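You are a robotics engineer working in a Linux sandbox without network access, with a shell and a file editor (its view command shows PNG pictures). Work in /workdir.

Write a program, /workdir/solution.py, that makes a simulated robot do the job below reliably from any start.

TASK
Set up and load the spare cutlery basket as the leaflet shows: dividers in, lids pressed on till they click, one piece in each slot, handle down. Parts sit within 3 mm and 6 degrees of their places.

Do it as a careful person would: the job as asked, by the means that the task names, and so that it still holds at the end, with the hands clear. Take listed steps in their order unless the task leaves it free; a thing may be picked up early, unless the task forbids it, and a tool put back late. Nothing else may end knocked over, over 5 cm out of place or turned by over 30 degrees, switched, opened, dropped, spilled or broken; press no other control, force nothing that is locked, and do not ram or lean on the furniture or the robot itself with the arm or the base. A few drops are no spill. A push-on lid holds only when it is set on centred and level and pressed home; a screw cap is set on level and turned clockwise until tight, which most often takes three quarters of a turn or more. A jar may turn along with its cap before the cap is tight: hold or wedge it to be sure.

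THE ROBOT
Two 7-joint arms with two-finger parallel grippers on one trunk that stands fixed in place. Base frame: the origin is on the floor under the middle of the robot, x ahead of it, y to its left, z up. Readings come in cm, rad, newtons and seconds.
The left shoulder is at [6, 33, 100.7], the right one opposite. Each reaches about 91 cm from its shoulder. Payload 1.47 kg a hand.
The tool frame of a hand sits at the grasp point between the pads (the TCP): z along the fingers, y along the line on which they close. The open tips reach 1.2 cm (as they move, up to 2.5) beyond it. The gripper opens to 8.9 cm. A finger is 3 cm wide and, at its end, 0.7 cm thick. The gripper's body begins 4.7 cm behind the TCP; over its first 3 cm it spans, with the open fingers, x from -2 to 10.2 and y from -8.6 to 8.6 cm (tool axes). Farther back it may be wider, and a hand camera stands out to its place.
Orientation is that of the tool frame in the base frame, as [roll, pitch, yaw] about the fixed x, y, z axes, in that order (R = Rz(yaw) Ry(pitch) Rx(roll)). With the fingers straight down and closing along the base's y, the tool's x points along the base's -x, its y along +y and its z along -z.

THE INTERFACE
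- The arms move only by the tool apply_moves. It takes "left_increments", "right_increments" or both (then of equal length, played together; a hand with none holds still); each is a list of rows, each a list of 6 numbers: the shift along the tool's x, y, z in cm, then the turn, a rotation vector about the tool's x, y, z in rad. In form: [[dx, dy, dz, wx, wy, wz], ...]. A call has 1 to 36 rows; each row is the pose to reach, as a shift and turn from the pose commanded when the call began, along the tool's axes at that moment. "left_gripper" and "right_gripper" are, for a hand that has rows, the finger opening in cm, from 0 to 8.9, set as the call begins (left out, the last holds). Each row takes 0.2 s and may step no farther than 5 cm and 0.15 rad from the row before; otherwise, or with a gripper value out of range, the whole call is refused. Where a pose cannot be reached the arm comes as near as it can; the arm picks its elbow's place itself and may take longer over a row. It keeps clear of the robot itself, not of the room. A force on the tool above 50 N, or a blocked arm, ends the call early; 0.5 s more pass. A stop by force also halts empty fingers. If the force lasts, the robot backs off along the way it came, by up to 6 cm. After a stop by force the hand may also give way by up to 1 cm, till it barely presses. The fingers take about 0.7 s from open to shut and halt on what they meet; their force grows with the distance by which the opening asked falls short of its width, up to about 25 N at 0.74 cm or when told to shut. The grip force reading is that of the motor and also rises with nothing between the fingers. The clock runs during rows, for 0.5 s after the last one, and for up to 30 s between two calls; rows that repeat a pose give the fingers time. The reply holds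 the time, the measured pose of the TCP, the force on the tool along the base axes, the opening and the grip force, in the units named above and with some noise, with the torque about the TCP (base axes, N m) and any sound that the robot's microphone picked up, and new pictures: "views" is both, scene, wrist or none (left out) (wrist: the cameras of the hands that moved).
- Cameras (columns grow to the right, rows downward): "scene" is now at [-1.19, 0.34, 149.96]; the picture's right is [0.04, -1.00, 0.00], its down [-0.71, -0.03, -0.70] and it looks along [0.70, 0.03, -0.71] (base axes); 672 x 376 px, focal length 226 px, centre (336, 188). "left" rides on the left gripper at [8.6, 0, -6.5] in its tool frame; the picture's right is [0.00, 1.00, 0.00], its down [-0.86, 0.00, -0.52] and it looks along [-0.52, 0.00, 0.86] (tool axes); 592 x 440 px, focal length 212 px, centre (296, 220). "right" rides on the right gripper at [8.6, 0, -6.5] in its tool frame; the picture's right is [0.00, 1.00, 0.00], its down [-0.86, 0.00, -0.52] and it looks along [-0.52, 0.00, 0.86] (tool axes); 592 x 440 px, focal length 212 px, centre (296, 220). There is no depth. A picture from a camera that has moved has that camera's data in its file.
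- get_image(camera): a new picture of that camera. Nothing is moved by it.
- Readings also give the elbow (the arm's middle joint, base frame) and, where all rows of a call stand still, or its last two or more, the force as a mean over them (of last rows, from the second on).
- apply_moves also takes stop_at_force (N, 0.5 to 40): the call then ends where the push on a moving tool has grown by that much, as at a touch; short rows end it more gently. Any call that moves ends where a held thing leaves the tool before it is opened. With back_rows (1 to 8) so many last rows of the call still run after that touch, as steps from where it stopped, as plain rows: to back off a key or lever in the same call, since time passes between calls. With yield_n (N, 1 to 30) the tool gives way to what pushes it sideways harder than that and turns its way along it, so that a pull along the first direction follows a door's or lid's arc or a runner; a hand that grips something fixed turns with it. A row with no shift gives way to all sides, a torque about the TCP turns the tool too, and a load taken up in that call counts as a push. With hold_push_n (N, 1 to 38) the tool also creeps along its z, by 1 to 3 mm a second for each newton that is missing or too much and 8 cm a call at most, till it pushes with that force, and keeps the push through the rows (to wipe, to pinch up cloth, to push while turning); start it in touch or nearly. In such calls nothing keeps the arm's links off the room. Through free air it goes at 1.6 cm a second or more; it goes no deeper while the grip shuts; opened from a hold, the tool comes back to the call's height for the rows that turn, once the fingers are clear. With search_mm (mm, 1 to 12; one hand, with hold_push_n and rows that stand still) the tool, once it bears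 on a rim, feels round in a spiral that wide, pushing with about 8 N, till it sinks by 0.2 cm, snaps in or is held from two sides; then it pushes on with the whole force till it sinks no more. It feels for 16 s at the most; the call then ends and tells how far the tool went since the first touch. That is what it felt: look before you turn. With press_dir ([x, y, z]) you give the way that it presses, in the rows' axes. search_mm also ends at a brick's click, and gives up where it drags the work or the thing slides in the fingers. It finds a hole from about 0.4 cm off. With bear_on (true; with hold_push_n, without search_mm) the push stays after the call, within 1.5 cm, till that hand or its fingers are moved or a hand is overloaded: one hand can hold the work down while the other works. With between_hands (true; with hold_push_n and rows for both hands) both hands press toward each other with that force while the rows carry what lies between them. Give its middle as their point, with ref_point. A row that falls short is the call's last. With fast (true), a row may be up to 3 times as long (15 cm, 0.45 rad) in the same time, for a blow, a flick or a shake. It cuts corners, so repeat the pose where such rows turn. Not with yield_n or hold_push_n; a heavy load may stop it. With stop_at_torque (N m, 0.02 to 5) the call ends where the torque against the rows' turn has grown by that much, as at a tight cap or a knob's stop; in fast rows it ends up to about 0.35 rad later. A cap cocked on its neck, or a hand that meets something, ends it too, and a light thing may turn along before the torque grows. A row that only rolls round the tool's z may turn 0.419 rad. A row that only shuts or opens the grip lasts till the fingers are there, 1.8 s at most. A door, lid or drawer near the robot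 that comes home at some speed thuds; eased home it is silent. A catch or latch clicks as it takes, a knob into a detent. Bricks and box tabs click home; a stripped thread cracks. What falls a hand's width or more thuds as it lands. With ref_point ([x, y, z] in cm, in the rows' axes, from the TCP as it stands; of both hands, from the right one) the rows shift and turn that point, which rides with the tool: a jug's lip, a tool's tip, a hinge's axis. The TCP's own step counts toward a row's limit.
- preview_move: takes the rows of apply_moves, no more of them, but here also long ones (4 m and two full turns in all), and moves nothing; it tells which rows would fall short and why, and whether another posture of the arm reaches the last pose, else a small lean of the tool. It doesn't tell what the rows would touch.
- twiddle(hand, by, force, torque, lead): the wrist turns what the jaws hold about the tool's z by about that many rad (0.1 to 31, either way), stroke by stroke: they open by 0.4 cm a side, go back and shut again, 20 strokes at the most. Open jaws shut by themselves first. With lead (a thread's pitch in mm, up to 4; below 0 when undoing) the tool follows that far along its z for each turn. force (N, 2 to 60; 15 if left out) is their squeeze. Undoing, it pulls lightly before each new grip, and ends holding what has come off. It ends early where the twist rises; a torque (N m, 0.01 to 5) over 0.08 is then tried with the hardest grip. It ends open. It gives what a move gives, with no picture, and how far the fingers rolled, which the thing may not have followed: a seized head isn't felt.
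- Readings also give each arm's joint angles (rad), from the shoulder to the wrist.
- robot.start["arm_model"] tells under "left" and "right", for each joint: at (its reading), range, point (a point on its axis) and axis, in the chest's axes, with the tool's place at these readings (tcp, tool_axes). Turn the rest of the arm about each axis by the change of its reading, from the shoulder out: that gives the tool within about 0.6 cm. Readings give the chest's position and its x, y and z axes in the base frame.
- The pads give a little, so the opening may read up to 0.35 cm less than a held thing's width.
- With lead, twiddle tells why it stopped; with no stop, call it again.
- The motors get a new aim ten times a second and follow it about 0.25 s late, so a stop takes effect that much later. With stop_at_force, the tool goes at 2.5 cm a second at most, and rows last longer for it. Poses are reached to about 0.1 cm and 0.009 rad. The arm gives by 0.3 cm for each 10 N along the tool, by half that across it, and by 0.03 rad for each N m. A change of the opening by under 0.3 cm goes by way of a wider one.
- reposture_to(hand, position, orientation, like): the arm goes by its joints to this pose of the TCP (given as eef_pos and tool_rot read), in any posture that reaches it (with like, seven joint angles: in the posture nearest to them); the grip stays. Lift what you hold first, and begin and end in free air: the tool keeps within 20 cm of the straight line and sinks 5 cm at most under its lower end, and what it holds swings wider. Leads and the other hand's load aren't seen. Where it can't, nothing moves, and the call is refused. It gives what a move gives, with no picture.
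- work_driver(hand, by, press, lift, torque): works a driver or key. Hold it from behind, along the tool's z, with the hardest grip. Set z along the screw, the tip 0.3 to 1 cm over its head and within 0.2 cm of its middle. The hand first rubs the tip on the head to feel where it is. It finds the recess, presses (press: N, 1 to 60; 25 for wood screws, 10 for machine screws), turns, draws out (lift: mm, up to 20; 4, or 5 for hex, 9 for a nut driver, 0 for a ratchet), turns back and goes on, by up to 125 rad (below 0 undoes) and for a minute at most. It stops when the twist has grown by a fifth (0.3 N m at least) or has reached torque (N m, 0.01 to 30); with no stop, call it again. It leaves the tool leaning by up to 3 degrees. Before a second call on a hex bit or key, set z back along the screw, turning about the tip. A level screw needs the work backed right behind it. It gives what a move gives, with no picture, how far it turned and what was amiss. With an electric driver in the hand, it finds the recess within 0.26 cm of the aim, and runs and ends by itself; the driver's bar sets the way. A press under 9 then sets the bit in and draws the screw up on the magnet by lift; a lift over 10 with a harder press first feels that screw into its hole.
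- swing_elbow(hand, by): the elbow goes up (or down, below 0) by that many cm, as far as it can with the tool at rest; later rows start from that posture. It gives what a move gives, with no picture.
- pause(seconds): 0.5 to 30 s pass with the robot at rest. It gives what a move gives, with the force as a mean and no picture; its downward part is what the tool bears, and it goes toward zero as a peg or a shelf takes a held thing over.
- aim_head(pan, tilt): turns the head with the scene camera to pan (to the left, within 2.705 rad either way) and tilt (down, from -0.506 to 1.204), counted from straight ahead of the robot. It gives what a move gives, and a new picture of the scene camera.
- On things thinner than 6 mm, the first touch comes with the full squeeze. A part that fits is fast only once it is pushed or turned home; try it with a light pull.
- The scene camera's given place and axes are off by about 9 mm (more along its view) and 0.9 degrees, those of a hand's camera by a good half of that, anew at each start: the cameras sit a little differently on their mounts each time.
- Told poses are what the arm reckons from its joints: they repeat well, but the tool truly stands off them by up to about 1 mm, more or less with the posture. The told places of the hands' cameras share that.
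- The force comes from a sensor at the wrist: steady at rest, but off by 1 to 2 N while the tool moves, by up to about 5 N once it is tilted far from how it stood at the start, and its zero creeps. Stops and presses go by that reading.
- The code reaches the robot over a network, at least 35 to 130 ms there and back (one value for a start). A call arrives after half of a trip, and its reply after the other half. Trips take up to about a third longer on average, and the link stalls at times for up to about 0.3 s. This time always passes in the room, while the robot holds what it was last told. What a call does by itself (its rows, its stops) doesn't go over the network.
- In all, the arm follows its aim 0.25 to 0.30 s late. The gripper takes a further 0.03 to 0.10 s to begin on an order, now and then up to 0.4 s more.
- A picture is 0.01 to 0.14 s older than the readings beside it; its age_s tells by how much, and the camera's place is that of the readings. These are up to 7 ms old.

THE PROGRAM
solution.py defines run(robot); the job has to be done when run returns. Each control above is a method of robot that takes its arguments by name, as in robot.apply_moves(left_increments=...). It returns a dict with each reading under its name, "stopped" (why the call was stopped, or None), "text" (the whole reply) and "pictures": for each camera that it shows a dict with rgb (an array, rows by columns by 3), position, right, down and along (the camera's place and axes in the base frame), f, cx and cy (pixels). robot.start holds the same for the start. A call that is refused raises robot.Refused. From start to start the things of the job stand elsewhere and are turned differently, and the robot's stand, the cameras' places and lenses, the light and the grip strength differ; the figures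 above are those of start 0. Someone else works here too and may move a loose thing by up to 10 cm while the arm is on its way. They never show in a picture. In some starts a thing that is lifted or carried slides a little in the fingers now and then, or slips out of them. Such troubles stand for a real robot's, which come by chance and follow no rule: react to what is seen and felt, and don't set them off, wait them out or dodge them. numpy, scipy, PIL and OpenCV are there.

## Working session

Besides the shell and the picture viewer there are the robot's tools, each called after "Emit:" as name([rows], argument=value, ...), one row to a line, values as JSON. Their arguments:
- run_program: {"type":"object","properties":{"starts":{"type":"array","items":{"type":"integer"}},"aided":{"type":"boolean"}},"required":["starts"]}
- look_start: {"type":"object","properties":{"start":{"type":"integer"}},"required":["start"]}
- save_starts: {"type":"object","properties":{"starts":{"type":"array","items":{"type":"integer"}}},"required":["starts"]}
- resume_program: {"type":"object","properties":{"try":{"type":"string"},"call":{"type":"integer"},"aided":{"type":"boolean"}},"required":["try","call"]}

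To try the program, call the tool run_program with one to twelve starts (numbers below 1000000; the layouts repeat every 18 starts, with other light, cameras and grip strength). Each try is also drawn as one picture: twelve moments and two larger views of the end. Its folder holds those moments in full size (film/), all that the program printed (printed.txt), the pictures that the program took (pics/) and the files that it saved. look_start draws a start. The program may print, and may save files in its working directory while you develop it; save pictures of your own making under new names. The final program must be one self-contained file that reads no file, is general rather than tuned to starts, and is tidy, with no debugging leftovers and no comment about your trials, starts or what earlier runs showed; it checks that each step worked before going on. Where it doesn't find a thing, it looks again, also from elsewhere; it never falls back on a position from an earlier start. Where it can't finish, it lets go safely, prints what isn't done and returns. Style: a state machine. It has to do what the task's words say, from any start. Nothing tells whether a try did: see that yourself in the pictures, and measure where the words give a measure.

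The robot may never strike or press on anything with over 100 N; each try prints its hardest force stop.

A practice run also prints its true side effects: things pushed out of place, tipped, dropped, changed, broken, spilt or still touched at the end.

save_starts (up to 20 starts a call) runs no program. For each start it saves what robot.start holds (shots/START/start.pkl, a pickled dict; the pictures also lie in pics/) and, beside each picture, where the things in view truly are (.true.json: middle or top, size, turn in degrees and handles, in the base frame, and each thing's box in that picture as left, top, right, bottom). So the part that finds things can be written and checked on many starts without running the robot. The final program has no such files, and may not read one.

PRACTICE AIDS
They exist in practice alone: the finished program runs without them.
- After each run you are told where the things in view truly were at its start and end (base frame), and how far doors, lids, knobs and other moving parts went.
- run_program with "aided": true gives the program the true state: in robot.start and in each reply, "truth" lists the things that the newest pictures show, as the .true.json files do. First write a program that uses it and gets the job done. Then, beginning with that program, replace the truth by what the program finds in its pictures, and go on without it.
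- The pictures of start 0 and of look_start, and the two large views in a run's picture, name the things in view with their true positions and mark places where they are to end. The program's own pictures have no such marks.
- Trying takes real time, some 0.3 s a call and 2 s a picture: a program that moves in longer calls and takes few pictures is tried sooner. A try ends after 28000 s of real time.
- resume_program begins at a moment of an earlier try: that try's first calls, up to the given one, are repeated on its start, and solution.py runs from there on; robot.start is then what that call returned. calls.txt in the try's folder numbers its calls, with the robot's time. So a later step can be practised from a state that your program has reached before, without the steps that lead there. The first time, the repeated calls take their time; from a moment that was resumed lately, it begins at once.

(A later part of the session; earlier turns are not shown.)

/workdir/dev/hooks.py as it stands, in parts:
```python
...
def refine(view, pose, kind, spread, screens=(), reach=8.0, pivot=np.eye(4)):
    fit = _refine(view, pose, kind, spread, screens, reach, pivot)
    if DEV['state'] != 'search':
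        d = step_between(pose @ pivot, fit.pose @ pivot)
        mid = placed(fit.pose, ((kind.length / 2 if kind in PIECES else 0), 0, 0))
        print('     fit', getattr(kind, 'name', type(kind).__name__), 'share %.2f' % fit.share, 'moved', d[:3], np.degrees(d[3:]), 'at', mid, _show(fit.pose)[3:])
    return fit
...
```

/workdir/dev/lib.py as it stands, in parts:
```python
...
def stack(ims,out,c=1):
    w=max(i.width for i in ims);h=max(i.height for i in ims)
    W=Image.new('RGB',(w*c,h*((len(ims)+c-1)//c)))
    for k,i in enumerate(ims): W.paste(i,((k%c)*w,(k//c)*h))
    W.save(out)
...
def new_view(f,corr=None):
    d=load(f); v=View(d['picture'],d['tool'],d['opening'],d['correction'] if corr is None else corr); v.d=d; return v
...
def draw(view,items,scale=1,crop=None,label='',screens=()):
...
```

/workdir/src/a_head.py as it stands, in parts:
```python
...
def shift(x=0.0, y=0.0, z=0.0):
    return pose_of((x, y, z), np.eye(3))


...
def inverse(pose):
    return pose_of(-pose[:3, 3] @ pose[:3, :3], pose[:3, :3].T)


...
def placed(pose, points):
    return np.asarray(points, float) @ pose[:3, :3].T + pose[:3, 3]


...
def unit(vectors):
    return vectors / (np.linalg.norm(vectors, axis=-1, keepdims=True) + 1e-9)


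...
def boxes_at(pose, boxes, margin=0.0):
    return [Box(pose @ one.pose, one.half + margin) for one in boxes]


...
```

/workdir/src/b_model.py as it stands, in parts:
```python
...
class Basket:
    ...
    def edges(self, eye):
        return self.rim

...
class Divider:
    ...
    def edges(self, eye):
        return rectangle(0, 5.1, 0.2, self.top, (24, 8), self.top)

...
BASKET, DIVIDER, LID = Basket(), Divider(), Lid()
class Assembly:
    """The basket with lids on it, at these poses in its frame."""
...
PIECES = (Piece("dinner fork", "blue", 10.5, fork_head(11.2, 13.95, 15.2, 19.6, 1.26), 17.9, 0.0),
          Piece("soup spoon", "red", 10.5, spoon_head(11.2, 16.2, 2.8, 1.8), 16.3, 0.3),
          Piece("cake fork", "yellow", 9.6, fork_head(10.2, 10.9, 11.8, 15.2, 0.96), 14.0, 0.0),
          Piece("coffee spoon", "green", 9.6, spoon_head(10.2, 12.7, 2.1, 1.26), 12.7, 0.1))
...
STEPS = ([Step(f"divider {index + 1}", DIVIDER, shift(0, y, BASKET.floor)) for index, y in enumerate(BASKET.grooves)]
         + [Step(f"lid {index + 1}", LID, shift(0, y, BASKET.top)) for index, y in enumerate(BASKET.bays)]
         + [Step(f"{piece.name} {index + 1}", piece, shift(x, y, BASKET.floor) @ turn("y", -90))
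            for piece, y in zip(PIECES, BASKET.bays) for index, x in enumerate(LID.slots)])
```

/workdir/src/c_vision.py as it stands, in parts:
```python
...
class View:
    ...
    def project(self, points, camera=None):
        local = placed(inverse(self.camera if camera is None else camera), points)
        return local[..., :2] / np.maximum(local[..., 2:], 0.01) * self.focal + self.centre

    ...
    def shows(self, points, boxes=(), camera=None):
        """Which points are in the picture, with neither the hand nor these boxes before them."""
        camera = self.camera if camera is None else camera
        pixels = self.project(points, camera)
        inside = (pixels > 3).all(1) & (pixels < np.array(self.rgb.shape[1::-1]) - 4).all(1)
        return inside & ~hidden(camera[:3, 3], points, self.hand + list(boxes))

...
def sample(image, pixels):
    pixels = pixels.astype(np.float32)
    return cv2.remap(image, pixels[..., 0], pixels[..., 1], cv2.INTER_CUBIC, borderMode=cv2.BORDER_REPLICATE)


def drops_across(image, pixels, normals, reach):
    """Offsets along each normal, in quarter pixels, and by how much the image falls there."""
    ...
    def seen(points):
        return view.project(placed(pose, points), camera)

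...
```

```bash
cd /workdir; export OMP_NUM_THREADS=1; cat > tmp/touch.py <<'EOF'
import sys; sys.path.insert(0,'/workdir/dev')
from lib import *
ims=[]
for f in sys.argv[1:]:
    v=new_view(f); L=v.d['load']; kind=[p for p in PIECES if p.name==L[1]][0]; p=v.tool@L[2]; pv=shift(*placed(inverse(L[2]),(0,0,1.5)))
    st=[s for s in STEPS if s.label==v.d['label']][0]; B=v.d['basket']
    c=refine(v,p,kind,(0.01,0.05,0.05,1,1.5,1),(),6,pv).pose
    scr=boxes_at(c,kind.boxes,.15)
    lid=refine(v,B@shift(0,st.place[1,3],BASKET.top),LID,(0.15,0.15,.01,.01,.01,.5),scr,5).pose
    print(f[-28:],'tip in lid',placed(inverse(lid),c[:3,3])-(st.place[0,3],0,.8))
    cc=v.project(c[:3,3][None])[0].astype(int)
    crop=(cc[0]-22,cc[1]-35,cc[0]+22,cc[1]+25)
    ims.append(draw(v,[(c,kind),(lid,LID)],8,crop,f[-25:-18],()))
    ims.append(Image.fromarray(v.d['picture']['rgb']).crop(crop).resize((44*8,60*8),Image.BICUBIC))
stack(ims[::2]+ims[1::2],'/workdir/tmp/a.png',len(ims)//2)
EOF
python3 tmp/touch.py runs/014_start1/v02{11,13,16,22,58}_*
```

```text
rt1/v0211_insert_piece_r.pkl tip in lid [-0.103  0.047  1.643]
rt1/v0213_insert_piece_r.pkl tip in lid [ 0.085 -0.05   0.004]
rt1/v0216_insert_piece_r.pkl tip in lid [ 0.089  0.024 -0.   ]
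rt1/v0222_insert_piece_r.pkl tip in lid [0.831 0.1   0.01 ]
rt1/v0258_insert_piece_r.pkl tip in lid [ 0.121 -0.102  0.001]
```

View /workdir/tmp/a.png

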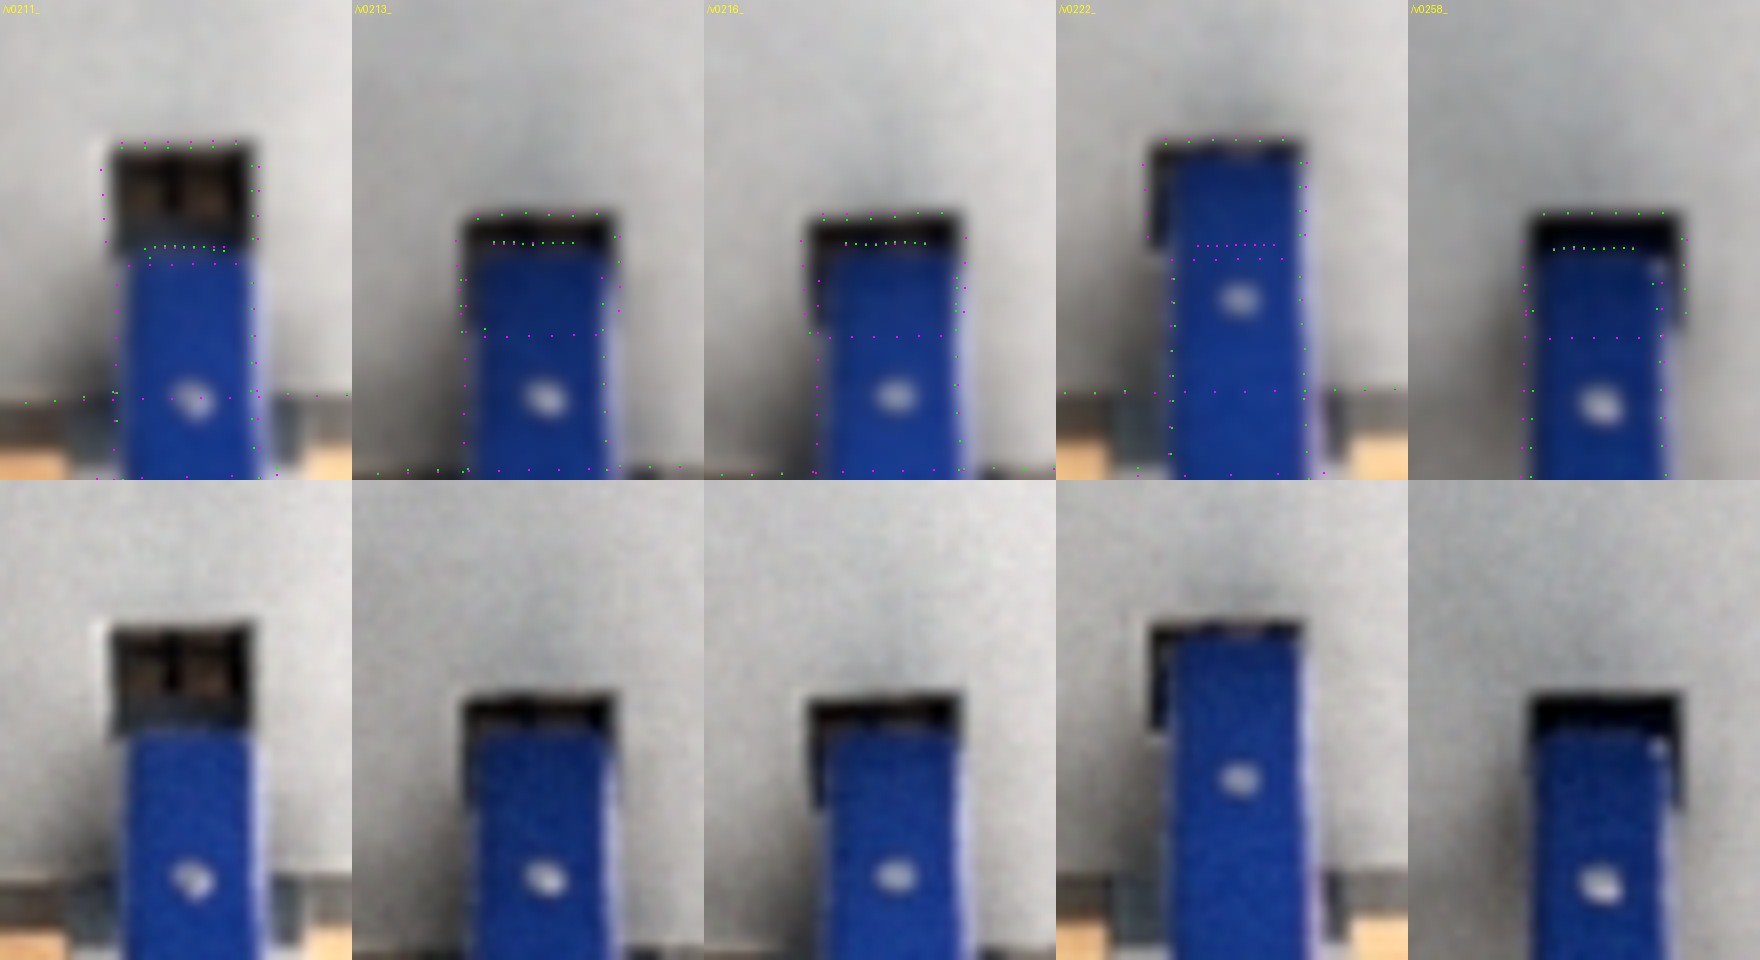

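```bash
cd /workdir; export OMP_NUM_THREADS=1; cat > tmp/x.py <<'EOF'
import sys; sys.path.insert(0,'/workdir/dev')
from lib import *
ims=[]
v=new_view('/workdir/runs/014_start0/v0036*'); p=v.tool@v.d['load'][2]; ims.append(draw(v,[(p,DIVIDER)],1,None,'0 div'))
v=new_view('/workdir/runs/014_start17/v0097*'); B=v.d['basket']; ims.append(draw(v,[(B@STEPS[3].place,LID),(B,BASKET)],1,None,'17 lid'))
v=new_view('/workdir/runs/014_start6/v0176*'); B=v.d['basket']; ims.append(draw(v,[(B,Assembly([s.place for s in STEPS[3:6]]))],1,None,'6 basket'))
f=sorted(glob.glob('/workdir/runs/014_start6/v014*pick*'))[-1]; v=new_view(f); ims.append(draw(v,[],1,None,'6 pick'))
v=new_view('/workdir/runs/014_start6/v0168*'); ims.append(draw(v,[],1,None,'6 pick2'))
v=new_view('/workdir/runs/014_start17/v009[012]*'); ims.append(draw(v,[],1,None,'17 set'))
stack(ims,'/workdir/tmp/a.png',3)
EOF
python3 tmp/x.py; sed -n 183,200p runs/014_start17/printed.txt | cut -c1-200; sed -n 276,290p runs/014_start6/printed.txt | cut -c1-200; grep "loose lid" runs/014_start6/printed.txt
```

```text
== set_lid lid 1 (call 89, cpu 29, real 270)
  90 t181 l rep  [71.5, 11.8, 94.27] F [0.0, 1.1, -0.2] w 2.79 q [0.4, 0.5, -0.0, 1.5, -0.1, 0.8, 0.4]
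  91 t184 l app 4 [71.53, 11.67, 89.31] F [0.5, 0.8, -0.1] w 2.79 q [0.4, 0.6, -0.0, 1.5, -0.1, 0.7, 0.4]
  look v0092_set_lid_l.pkl
     T slotted lid [79.1, 11.7, 86.6] -90.0 1 [85.4, 87.8]
     HELD lid truth - model [ 0.24  0.11 -0.2 ] truth -90.0 1 model [ 0.09  0.12 -0.66]
     fit lid share 0.67 moved [ 0.07 -0.19 -0.11] [-0.54 -0.45  1.18] at [78.95 11.52 85.65] [-0.46 -0.33  0.52]
     fit Assembly share 0.98 moved [0.01 0.18 0.04] [ 0.01 -0.02  0.67] at [78.83  2.83 74.84] [ 0.01 -0.02  0.29]
  93 t185 l app 3 [71.47, 11.86, 87.51] F [0.4, 0.2, -0.5] w 2.79 q [0.4, 0.6, -0.1, 1.6, -0.1, 0.6, 0.4]
  94 t188 l app 15 [71.45, 11.9, 87.15] F [0.2, 0.4, 0.8] w 2.79 q [0.4, 0.6, -0.1, 1.6, -0.1, 0.6, 0.4] stopped in row 11 (left hand): the force on the tool changed by as much as was asked; the comma
  95 t189 l app 1 [71.45, 11.95, 87.1] F [0.1, 0.9, -0.1] w 4.41 q [0.4, 0.6, -0.0, 1.6, -0.1, 0.6, 0.4]
  96 t191 l app 4 [71.34, 11.96, 93.46] F [0.0, 0.5, -0.5] w 4.41 q [0.4, 0.5, -0.0, 1.5, -0.1, 0.8, 0.4]
== press_lid lid 1 (call 96, cpu 29, real 287)
  look v0097_press_lid_l.pkl
     T slotted lid [78.9, 12.2, 84.3] -90.0 13 [82.6, 86.0]
     fit Assembly share 0.91 moved [ 0.02 -0.46  0.07] [-0.04  0.03 -0.01] at [78.84  2.36 74.87] [-0.04  0.03  0.29]
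     fit lid share 0.60 moved [-0.04  0.44  0.37] [-2.68 -1.35  0.31] at [78.76 11.8  83.14] [-2.69 -1.35  0.63]
lid 1: the lid lies off its place
== choose lid 4 (call 142, cpu 36, real 387)
     plan right [ 52.92 -57.44  74.23   1.05   0.36  22.5 ] (0, 0, False)
== pick lid 4 (call 142, cpu 37, real 388)
  143 t260 r app 1 [34.91, -44.25, 105.3] F [0.5, 0.1, 0.4] w 4.4 q [-0.3, -0.7, -0.1, 2.4, 0.2, 1.3, -1.2]
  144 t263 l rep  [34.89, 44.27, 105.25] F [-0.6, -1.0, 0.0] w 2.55 q [-0.4, -0.7, -0.1, 2.4, 0.2, 1.3, -1.2]
  145 t265 r rep  [46.11, -60.23, 86.85] F [0.5, 0.2, 0.9] w 4.4 q [-0.6, 0.1, -0.1, 2.3, 0.5, 0.7, -1.5]
  look v0146_pick_r.pkl
     fit lid share 0.91 moved [ 0.1   0.05 -0.53] [ 0.24 -0.19 -1.52] at [ 53.25 -57.61  74.27] [ 0.25 -0.19 22.48]
     fit lid share 0.94 moved [ 0.24 -0.29  0.  ] [ 0.23 -0.25 -0.02] at [ 53.26 -57.61  74.23] [ 0.23 -0.25 22.48]
  147 t267 r app 4 [46.48, -60.4, 80.78] F [0.5, -0.1, 0.7] w 4.4 q [-0.7, 0.2, 0.0, 2.3, 0.6, 0.5, -1.6]
  148 t269 r app 9 [46.46, -60.45, 77.89] F [0.1, 0.0, 0.6] w 4.4 q [-0.7, 0.3, 0.1, 2.3, 0.7, 0.4, -1.7]
  149 t270 r app 1 [46.45, -60.45, 77.89] F [0.0, 0.0, 0.8] w 0.0 q [-0.7, 0.3, 0.1, 2.3, 0.7, 0.4, -1.7]
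lid 4: the fingers did not get hold of the lid
== recover lid 4 (call 149, cpu 38, real 401)
  150 t271 r app 1 [46.45, -60.45, 77.89] F [0.2, -0.1, 0.8] w 2.41 q [-0.7, 0.3, 0.1, 2.3, 0.7, 0.4, -1.7]
     loose lid [ 42.77  36.22  74.69   0.17  -0.77 102.89]
     loose lid [40.53 12.3  74.86 -0.22  0.77 86.22]
     loose lid [ 39.49 -20.49  74.66   0.91   1.04 136.97]
     loose lid [ 52.92 -57.44  74.23   1.05   0.36  22.5 ]
     loose lid [ 54.94 -61.85  74.31   1.15   0.64  20.05]
```

View /workdir/tmp/a.png

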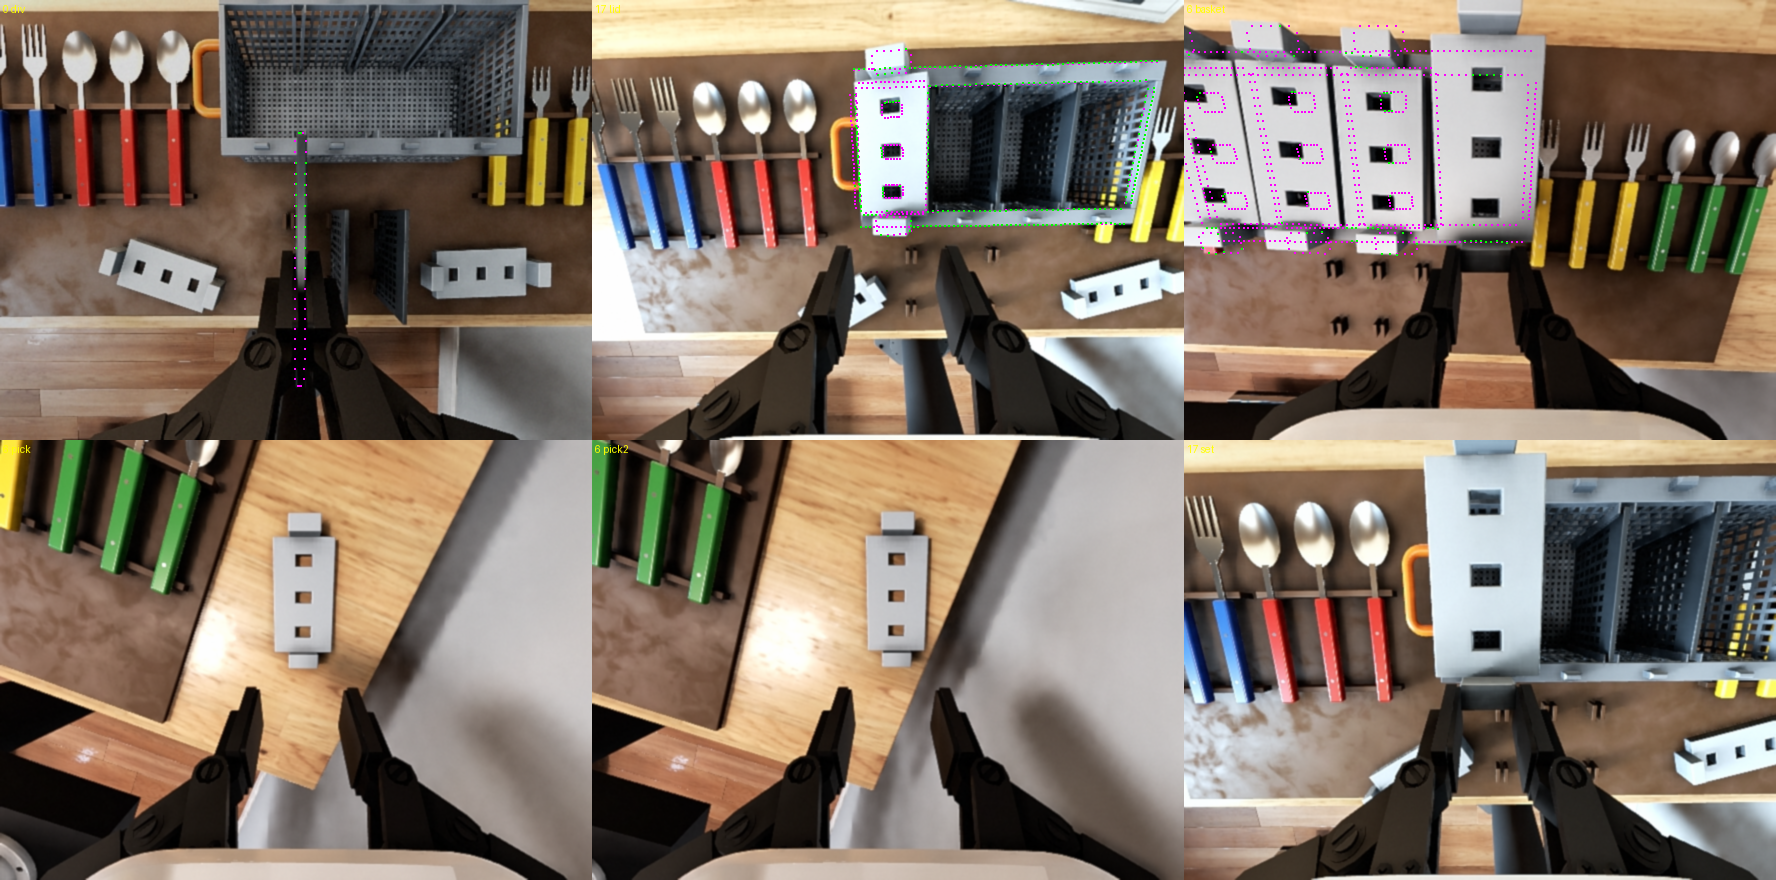

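```bash
cd /workdir; export OMP_NUM_THREADS=1; cat > tmp/bloom.py <<'EOF'
import sys; sys.path.insert(0,'/workdir/dev')
from lib import *
fs=sorted(glob.glob('/workdir/runs/01[0-4]*/v*set_lid*.pkl'))[::3]
print(len(fs))
def offs(v,pose,img):
    e=LID.edges(None); seen=lambda p: v.project(placed(pose,p))
    px=seen(e.points); n=unit(seen(e.points+.01*e.along)-px)[:,::-1]*(1,-1); n*=np.sign(((seen(e.points+.01*e.out)-px)*n).sum(1))[:,None]
    wall=((seen(e.points-e.wall[:,None]*(0,0,1))-px)*n).sum(1)
    ok=v.shows(placed(pose,e.points+.08*e.out+(0,0,.03)),boxes_at(pose,LID.boxes))&((wall<.4)|(wall>4))
    o,d=drops_across(img,px,n,2.5); pk=o[d.argmax(1)]; ok&=d.max(1)>8
    hole=(np.abs(e.points[:,1])<1)&(np.abs(e.points[:,0])<4.5); side=np.abs(e.out[:,1])>.5
    f=lambda m: np.median(pk[m&ok]) if (m&ok).sum()>2 else np.nan
    L,R=e.out[:,1]>0,e.out[:,1]<0; pl=e.points[:,2]<1
    return (f(hole&side&L)+f(hole&side&R))/2,(f(~hole&side&L&pl)+f(~hole&side&R&pl))/2
for f in fs:
    v=new_view(f); 
    if v.d['load'][0]!='P': continue
    p=v.tool@v.d['load'][2]; c=refine(v,p,LID,(0.4,0.2,0.3,1,5,1),(),10,shift(-6.5,0,1.5)).pose
    raw=v.d['picture']['rgb'].astype(np.float32); out=[]
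    for g in (1,1.6,2.2):
        img=cv2.GaussianBlur(255*(raw.mean(2)/255)**g,(0,0),.7); out+=offs(v,c,img)
    print(f[14:32],np.round(out,2),'lid level',np.median(sample(v.rgb,v.project(placed(c,[(1.6,0,.8)]))[None])).round())
EOF
python3 tmp/bloom.py
```

```text
11
010_start1/v0089_s [  nan  0.     nan -0.25   nan -0.44] lid level 196.0
010_start1/v0152_s [  nan -0.19   nan -0.38   nan -0.5 ] lid level 198.0
011_start0/v0127_s [  nan  0.     nan -0.12   nan -0.12] lid level 187.0
012_start0/v0130_s [  nan  0.     nan -0.12   nan -0.12] lid level 181.0
012_start1/v0114_s [  nan -0.12   nan -0.25   nan -0.31] lid level 236.0
012_start12/v0093_ [  nan  0.25   nan  0.     nan -0.12] lid level 219.0
012_start12/v0157_ [  nan -0.25   nan -0.38   nan -0.38] lid level 211.0
012_start6/v0132_s [  nan  0.     nan -0.12   nan -0.12] lid level 181.0
014_start1/v0133_s [  nan  0.     nan -0.12   nan -0.25] lid level 202.0
014_start17/v0092_ [  nan -0.12   nan -0.25   nan -0.38] lid level 226.0
014_start6/v0111_s [  nan  0.06   nan  0.06   nan -0.06] lid level 209.0
```

```bash
cd /workdir; wc -l src/*.py dev/*.py; cat src/a_head.py src/b_model.py
```

```text
   115 src/a_head.py
   252 src/b_model.py
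   285 src/c_vision.py
   208 src/d_arm.py
    82 src/e_bench.py
   446 src/f_job.py
    58 dev/ba.py
    98 dev/base0.py
     6 dev/build.py
    77 dev/edge0.py
    68 dev/edge1.py
    72 dev/fake.py
   121 dev/hooks.py
    56 dev/kin.py
    29 dev/lib.py
    27 dev/meas.py
    20 dev/mont.py
    17 dev/pm.py
     6 dev/t1.py
    11 dev/t2.py
    14 dev/t3.py
    14 dev/t4.py
    17 dev/t5.py
    21 dev/t6.py
    13 dev/t7.py
     9 dev/vm.py
  2142 total
"""Set up and load the spare cutlery basket: dividers, lids, then the cutlery bay by bay.

Lengths are in cm.  A pose is a 4 x 4 matrix, in the base frame unless its name says otherwise.
"""
from collections import namedtuple
from enum import Enum, auto

import cv2
import numpy as np
from scipy.optimize import least_squares
from scipy.spatial.transform import Rotation


# ---------------------------------------------------------------- poses and boxes

Box = namedtuple("Box", "pose half")


def pose_of(place, axes):
    pose = np.eye(4)
    pose[:3, :3], pose[:3, 3] = axes, place
    return pose


def shift(x=0.0, y=0.0, z=0.0):
    return pose_of((x, y, z), np.eye(3))


def turn(axis, degrees):
    return pose_of((0, 0, 0), Rotation.from_euler(axis, degrees, degrees=True).as_matrix())


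def nudge(step):
    """The pose for a shift and a rotation vector (six numbers)."""
    return pose_of(step[:3], Rotation.from_rotvec(step[3:6]).as_matrix())


def inverse(pose):
    return pose_of(-pose[:3, 3] @ pose[:3, :3], pose[:3, :3].T)


def step_between(first, second):
    """Shift and rotation vector from one pose to another, along the axes of the first."""
    change = inverse(first) @ second
    return np.r_[change[:3, 3], Rotation.from_matrix(change[:3, :3]).as_rotvec()]


def apart(first, second):
    """Distance and angle (degrees) between two poses."""
    step = step_between(first, second)
    return np.linalg.norm(step[:3]), np.degrees(np.linalg.norm(step[3:]))


def placed(pose, points):
    return np.asarray(points, float) @ pose[:3, :3].T + pose[:3, 3]


def raised(pose, height):
    return shift(z=height) @ pose


def heading(pose):
    return np.degrees(np.arctan2(pose[1, 0], pose[0, 0]))


def levelled(pose, z):
    """The same place and heading, level at the height z."""
    return shift(*pose[:2, 3], z) @ turn("z", heading(pose))


def unit(vectors):
    return vectors / (np.linalg.norm(vectors, axis=-1, keepdims=True) + 1e-9)


def box(xs, ys, zs):
    spans = np.array([xs, ys, zs], float)
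    return Box(shift(*spans.mean(1)), np.abs(spans[:, 1] - spans[:, 0]) / 2)


def boxes_at(pose, boxes, margin=0.0):
    return [Box(pose @ one.pose, one.half + margin) for one in boxes]


def hidden(eye, points, boxes):
    """Which points have a box between them and the eye."""
    covered = np.zeros(len(points), bool)
    for one in boxes:
        start = placed(inverse(one.pose), eye)
        ray = (points - eye) @ one.pose[:3, :3] + 1e-9
        ends = np.array([(-one.half - start) / ray, (one.half - start) / ray])
        enter, leave = ends.min(0).max(1), ends.max(0).min(1)
        covered |= (0 < enter) & (enter < leave) & (enter < 0.99)
    return covered


def clearance(points, boxes):
    """The least distance from any point to any box, negative inside."""
    least = 99.0
    for one in boxes:
        out = np.abs(placed(inverse(one.pose), points)) - one.half
        gaps = np.linalg.norm(np.maximum(out, 0), axis=1) + np.minimum(out.max(1), 0)
        least = min(least, gaps.min())
    return least


def skin(boxes, spacing=0.8):
    """Points spread over the faces of some boxes."""
    points = []
    for one in boxes:
        ticks = [np.linspace(-half, half, int(2 * half / spacing) + 2) for half in one.half]
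        grid = np.stack(np.meshgrid(*ticks), -1).reshape(-1, 3)
        points.append(placed(one.pose, grid[np.isclose(np.abs(grid), one.half).any(1)]))
    return np.vstack(points)


# ---------------------------------------------------------------- the parts and the hand

MAT_Z, MAT_THICKNESS = 74.8, 0.8

# Points on the edges of a part, each with the edge's direction, the way out of the part and the
# depth of the side wall below it.
Edges = namedtuple("Edges", "points along out wall")


def joined(parts):
    return Edges(*(np.concatenate(column) for column in zip(*parts)))


def edge(start, end, out, count, wall=0.0):
    start, end = np.array(start, float), np.array(end, float)
    points = start + (np.arange(count)[:, None] + 0.5) / count * (end - start)
    return Edges(points, np.tile(unit(end - start), (count, 1)),
                 np.tile(np.array(out, float), (count, 1)), np.full(count, wall))


def rectangle(x, half_x, half_y, z, counts, wall, hole=False):
    """The edges of a level face or hole, short of its corners."""
    way, long_x, long_y = -1 if hole else 1, half_x - 0.12, half_y - 0.12
    sides = []
    for side in (1, -1):
        at_x, at_y = x + side * half_x, side * half_y
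        sides.append(edge((x - long_x, at_y, z), (x + long_x, at_y, z), (0, way * side, 0), counts[0], wall))
        sides.append(edge((at_x, -long_y, z), (at_x, long_y, z), (way * side, 0, 0), counts[1], wall))
    return joined(sides)


def outline(solid, rounding, eye):
    """The silhouette of a bar with rounded edges, without an end whose face is turned to the eye."""
    core, sides = solid.half - rounding, []
    for axis in range(3):
        across = [other for other in range(3) if other != axis]
        for signs in ((1, 1), (1, -1), (-1, 1), (-1, -1)):
            corner = np.zeros(3)
            corner[across] = signs
            middle, along = solid.pose[:3, 3] + corner * core, np.eye(3)[axis]
            out = unit(np.cross(along, middle - eye))
            out = out if out @ corner > 0 else -out
            if (out * corner)[across].min() >= 0 and corner[0] * unit(eye - middle)[0] < 0.28:
                middle, half = middle + rounding * out, along * (core[axis] - 0.08)
                sides.append(edge(middle - half, middle + half, out, 24 if core[axis] > 2 else 9))
    return joined(sides)


def within(x, y, half_x, half_y):
    return (np.abs(x) <= half_x) & (np.abs(y) <= half_y)


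def finger_tip(opening):
    """How far the fingers end beyond the TCP; they swing on links."""
    return np.sqrt(5.5 ** 2 - (opening / 2 - 0.9) ** 2) - 3.0


def hand_boxes(opening):
    """Body, camera, fingers and links, in the tool frame."""
    tip, gap = finger_tip(opening), opening / 2
    knuckle_y, knuckle_z = 5.1 + 1.05 * gap - 0.06 * gap ** 2, -4.0 - 0.3 * gap - 0.075 * gap ** 2
    boxes = [box((-2.3, 2.7), (-5.1, 5.1), (-17, -4.8)), box((-5.5, -2.3), (-1.8, 1.8), (-12.3, -8)),
             box((7.2, 10.6), (-2.2, 2.2), (-10, -6.6)), box((2.7, 7.2), (-0.8, 0.8), (-12.5, -9))]
    for side in (1, -1):
        boxes += [box((-1.5, 1.5), (side * gap, side * (gap + 0.7)), (tip - 1.2, tip)),
                  box((-1.5, 1.5), (side * gap, side * (gap + 1.4)), (tip - 4.9, tip - 1.2)),
                  box((-1.3, 1.3), (side * gap, side * (gap + 2.9)), (tip - 7.2, tip - 4.9)),
                  box((-0.7, 0.7), (side * (gap + 2), side * knuckle_y), (knuckle_z - 2, knuckle_z + 0.65))]
    return boxes


def hand_over(x, z, lean, depth=2.45):
    """A tool pose whose axis runs down through (x, 0, z), depth beyond the TCP.

    The fingers close along y and point toward +x by lean degrees; the camera is on the +x side.
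    """
    return shift(x, 0, z) @ turn("y", -lean) @ turn("x", 180) @ shift(z=-depth)


def corner_drop(lean):
    """How far a leaning finger's lower corner lies below the middle of its tip."""
    return 1.5 * abs(np.sin(np.radians(lean)))


# A way to hold a part: the tool's pose in the part's frame, and how much less it is liked.
Grip = namedtuple("Grip", "tool dislike")

# Each kind of part below tells its colour (tint), its solid boxes, the edges to look for from an
# eye, and the grips that suit it where it lies.  A grey part's pattern is 1 on its pale top face,
# which lies at the height top, and -1 on what is darker beside it.


class Basket:
    """Its frame lies under its middle, with x away from the robot and y toward its handle."""

    name, tint = "basket", "grey"
    floor, top = 0.4, 7.9
    bays, grooves = (9.0, 3.0, -3.0, -9.0), (6.0, 0.0, -6.0)
    body = [box((-6.55, 6.55), (-12.47, 12.47), (0, top)), box((-3.1, 3.1), (12.47, 14.9), (6.0, 7.4))]

    def __init__(self):
        self.boxes = [box((side * 5.75, side * 6.25), (y - 0.6, y + 0.6), (self.top, self.top + 0.7))
                      for side in (1, -1) for y in self.bays]
        ledge, end = self.top, self.top - 0.23
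        self.rim = joined([one for side in (1, -1) for one in (
            edge((side * 6.55, -12.2, ledge), (side * 6.55, 12.2, ledge), (side, 0, 0), 60, 0.5),
            edge((side * 5.17, -11.7, ledge), (side * 5.17, 11.7, ledge), (-side, 0, 0), 50, 7.0),
            edge((-4.9, side * 12.47, end), (4.9, side * 12.47, end), (0, side, 0), 30, 0.8),
            edge((-4.9, side * 11.97, end), (4.9, side * 11.97, end), (0, -side, 0), 20, 7.0))])

    def edges(self, eye):
        return self.rim

    def pattern(self, x, y):
        rim = within(x, y, 6.4, 12.3) & ~within(x, y, 5.3, 11.8)
        return 1.0 * rim - (within(x, y, 7.9, 13.6) & ~within(x, y, 6.8, 12.7))


class Divider:
    """Its frame lies under its middle, with x along it."""

    name, tint = "divider", "grey"
    top, width, opening = 7.3, 0.4, 2.4
    boxes = [box((-5.1, 5.1), (-0.2, 0.2), (0, top))]
    holder = [box((side * 3.0, side * 5.2), (-0.7, 0.7), (0, 1.5)) for side in (1, -1)]

    def edges(self, eye):
        return rectangle(0, 5.1, 0.2, self.top, (24, 8), self.top)

    def pattern(self, x, y):
        return 1.0 * within(x, y, 5.0, 0.14) - (within(x, y, 6.2, 0.75) & ~within(x, y, 5.3, 0.35))

    def grips(self, pose):
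        return [Grip(hand_over(x, self.top - 2.3, lean), dislike)
                for x, lean, dislike in ((0.0, 15, 0.0), (-1.0, 28, 0.4))]


class Lid:
    """Its frame lies under its middle, with x along it; a block stands at each end."""

    name, tint = "lid", "grey"
    top, width, opening = 0.8, 2.8, 4.4
    slots = (3.25, 0.0, -3.25)
    boxes = [box((-5.25, 5.25), (-2.85, 2.85), (0, top)),
             box((5.25, 6.7), (-1.4, 1.4), (0, 2.2)), box((-6.7, -5.25), (-1.4, 1.4), (0, 2.2))]
    holder = []

    def edges(self, eye):
        return joined([rectangle(0, 5.25, 2.85, self.top, (22, 16), self.top)]
                      + [rectangle(x, 0.575, 0.825, self.top, (4, 6), self.top, hole=True) for x in self.slots]
                      + [rectangle(x, 0.725, 1.4, 2.2, (3, 5), 2.2) for x in (5.97, -5.97)])

    def pattern(self, x, y):
        from_slot = np.min([np.abs(x - slot) for slot in self.slots], 0)
        plate = within(x, y, 5.1, 2.65) & ~within(from_slot, y, 0.7, 0.95)
        beside = within(x, y, 5.0, 4.0) & (np.abs(y) > 3.4)
        return 1.0 * plate - (beside | within(from_slot, y, 0.45, 0.7))

    def grips(self, pose):
        return [Grip(hand_over(-6.5, z, lean), dislike)
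                for z, lean, dislike in ((1.3, 20, 0.0), (1.25, 30, 0.4), (1.3, 8, 0.5))]


class Head:
    """The steel of a piece of cutlery, by the corners (x, y) of half its outline."""

    tint, boxes = "grey", []

    def __init__(self, corners):
        corners = np.c_[corners, np.zeros(len(corners))]
        self.length, self.width = corners[-1, 0], 2 * corners[:, 1].max()
        self.rim = joined([edge(start * mirror, end * mirror, np.cross((0, 0, 1), unit(end - start)) * mirror,
                                int(np.linalg.norm(end - start) / 0.25) + 1)
                           for start, end in zip(corners, corners[1:]) for mirror in ((1, 1, 1), (1, -1, 1))])

    def edges(self, eye):
        return self.rim


def fork_head(neck, shoulder, tines, tip, half_width):
    return Head([(neck, 0.28), (shoulder, 0.3), (tines, half_width), (tip, half_width - 0.12)])


def spoon_head(neck, middle, half_length, half_width):
    angles = np.linspace(np.pi - np.arcsin(0.3 / half_width), 0, 14)
    return Head([(neck, 0.28), *zip(middle + half_length * np.cos(angles), half_width * np.sin(angles))])


class Piece:
    """A kind of cutlery.  Its frame lies at the handle's end, x toward the head, z out of the hollow.

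    The head is gripped at head_at, and bulges below the handle by bulge.
    """

    width, opening, half_thickness, on_rails = 1.35, 2.8, 0.45, 1.4

    def __init__(self, name, tint, handle, head, head_at, bulge):
        self.name, self.tint, self.handle, self.head, self.head_at = name, tint, handle, head, head_at
        self.length = length = head.length
        thick, half = self.half_thickness, head.width / 2
        tip = 0.65 * half if bulge else half
        self.boxes = [box((0, handle), (-self.width / 2, self.width / 2), (-thick, thick)),
                      box((handle, length - 1.0), (-half, half), (-thick - bulge, thick)),
                      box((length - 1.0, length), (-tip, tip), (-thick, thick))]
        self.holder = [box((x - 0.3, x + 0.3), (-2.7, 2.7), (-self.on_rails, -thick)) for x in (1.3, handle + 0.7)]

    def edges(self, eye):
        return outline(self.boxes[0], 0.15, eye)

    def grips(self, pose):
        """By the handle, with the camera toward the head or away from it, just clear of the mat."""
        lowest = np.clip(MAT_Z + 0.15 - placed(pose, (4, 0, 0))[2], -0.95, -0.3)
        return [Grip(shift(x) @ turn("z", way) @ hand_over(0, lowest + corner_drop(lean), lean), dislike)
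                for x, way, lean, dislike in ((3.8, 0, 28, 0.0), (4.0, 180, 0, 0.3), (4.0, 180, -15, 0.6))]

    def head_grips(self):
        """Across the head, leaning so that the piece can be stood on its handle from above."""
        return [Grip(turn("z", 180) @ hand_over(-self.head_at, 0, lean, depth=1.0), dislike)
                for lean, dislike in ((55, 0.0), (50, 0.3), (46, 0.8))]


BASKET, DIVIDER, LID = Basket(), Divider(), Lid()


class Assembly:
    """The basket with lids on it, at these poses in its frame."""

    tint = "grey"

    def __init__(self, lids):
        self.boxes = BASKET.boxes + [one for lid in lids for one in boxes_at(lid, LID.boxes)]
        flat = LID.edges(None)
        self.all = joined([BASKET.rim] + [flat._replace(points=placed(lid, flat.points)) for lid in lids])

    def edges(self, eye):
        return self.all


# One kind for each bay, from the basket's handle on.
PIECES = (Piece("dinner fork", "blue", 10.5, fork_head(11.2, 13.95, 15.2, 19.6, 1.26), 17.9, 0.0),
          Piece("soup spoon", "red", 10.5, spoon_head(11.2, 16.2, 2.8, 1.8), 16.3, 0.3),
          Piece("cake fork", "yellow", 9.6, fork_head(10.2, 10.9, 11.8, 15.2, 0.96), 14.0, 0.0),
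          Piece("coffee spoon", "green", 9.6, spoon_head(10.2, 12.7, 2.1, 1.26), 12.7, 0.1))

# The leaflet's steps in their order; place is in the basket's frame.  Each bay is filled from the back.
Step = namedtuple("Step", "label kind place")
STEPS = ([Step(f"divider {index + 1}", DIVIDER, shift(0, y, BASKET.floor)) for index, y in enumerate(BASKET.grooves)]
         + [Step(f"lid {index + 1}", LID, shift(0, y, BASKET.top)) for index, y in enumerate(BASKET.bays)]
         + [Step(f"{piece.name} {index + 1}", piece, shift(x, y, BASKET.floor) @ turn("y", -90))
            for piece, y in zip(PIECES, BASKET.bays) for index, x in enumerate(LID.slots)])
```

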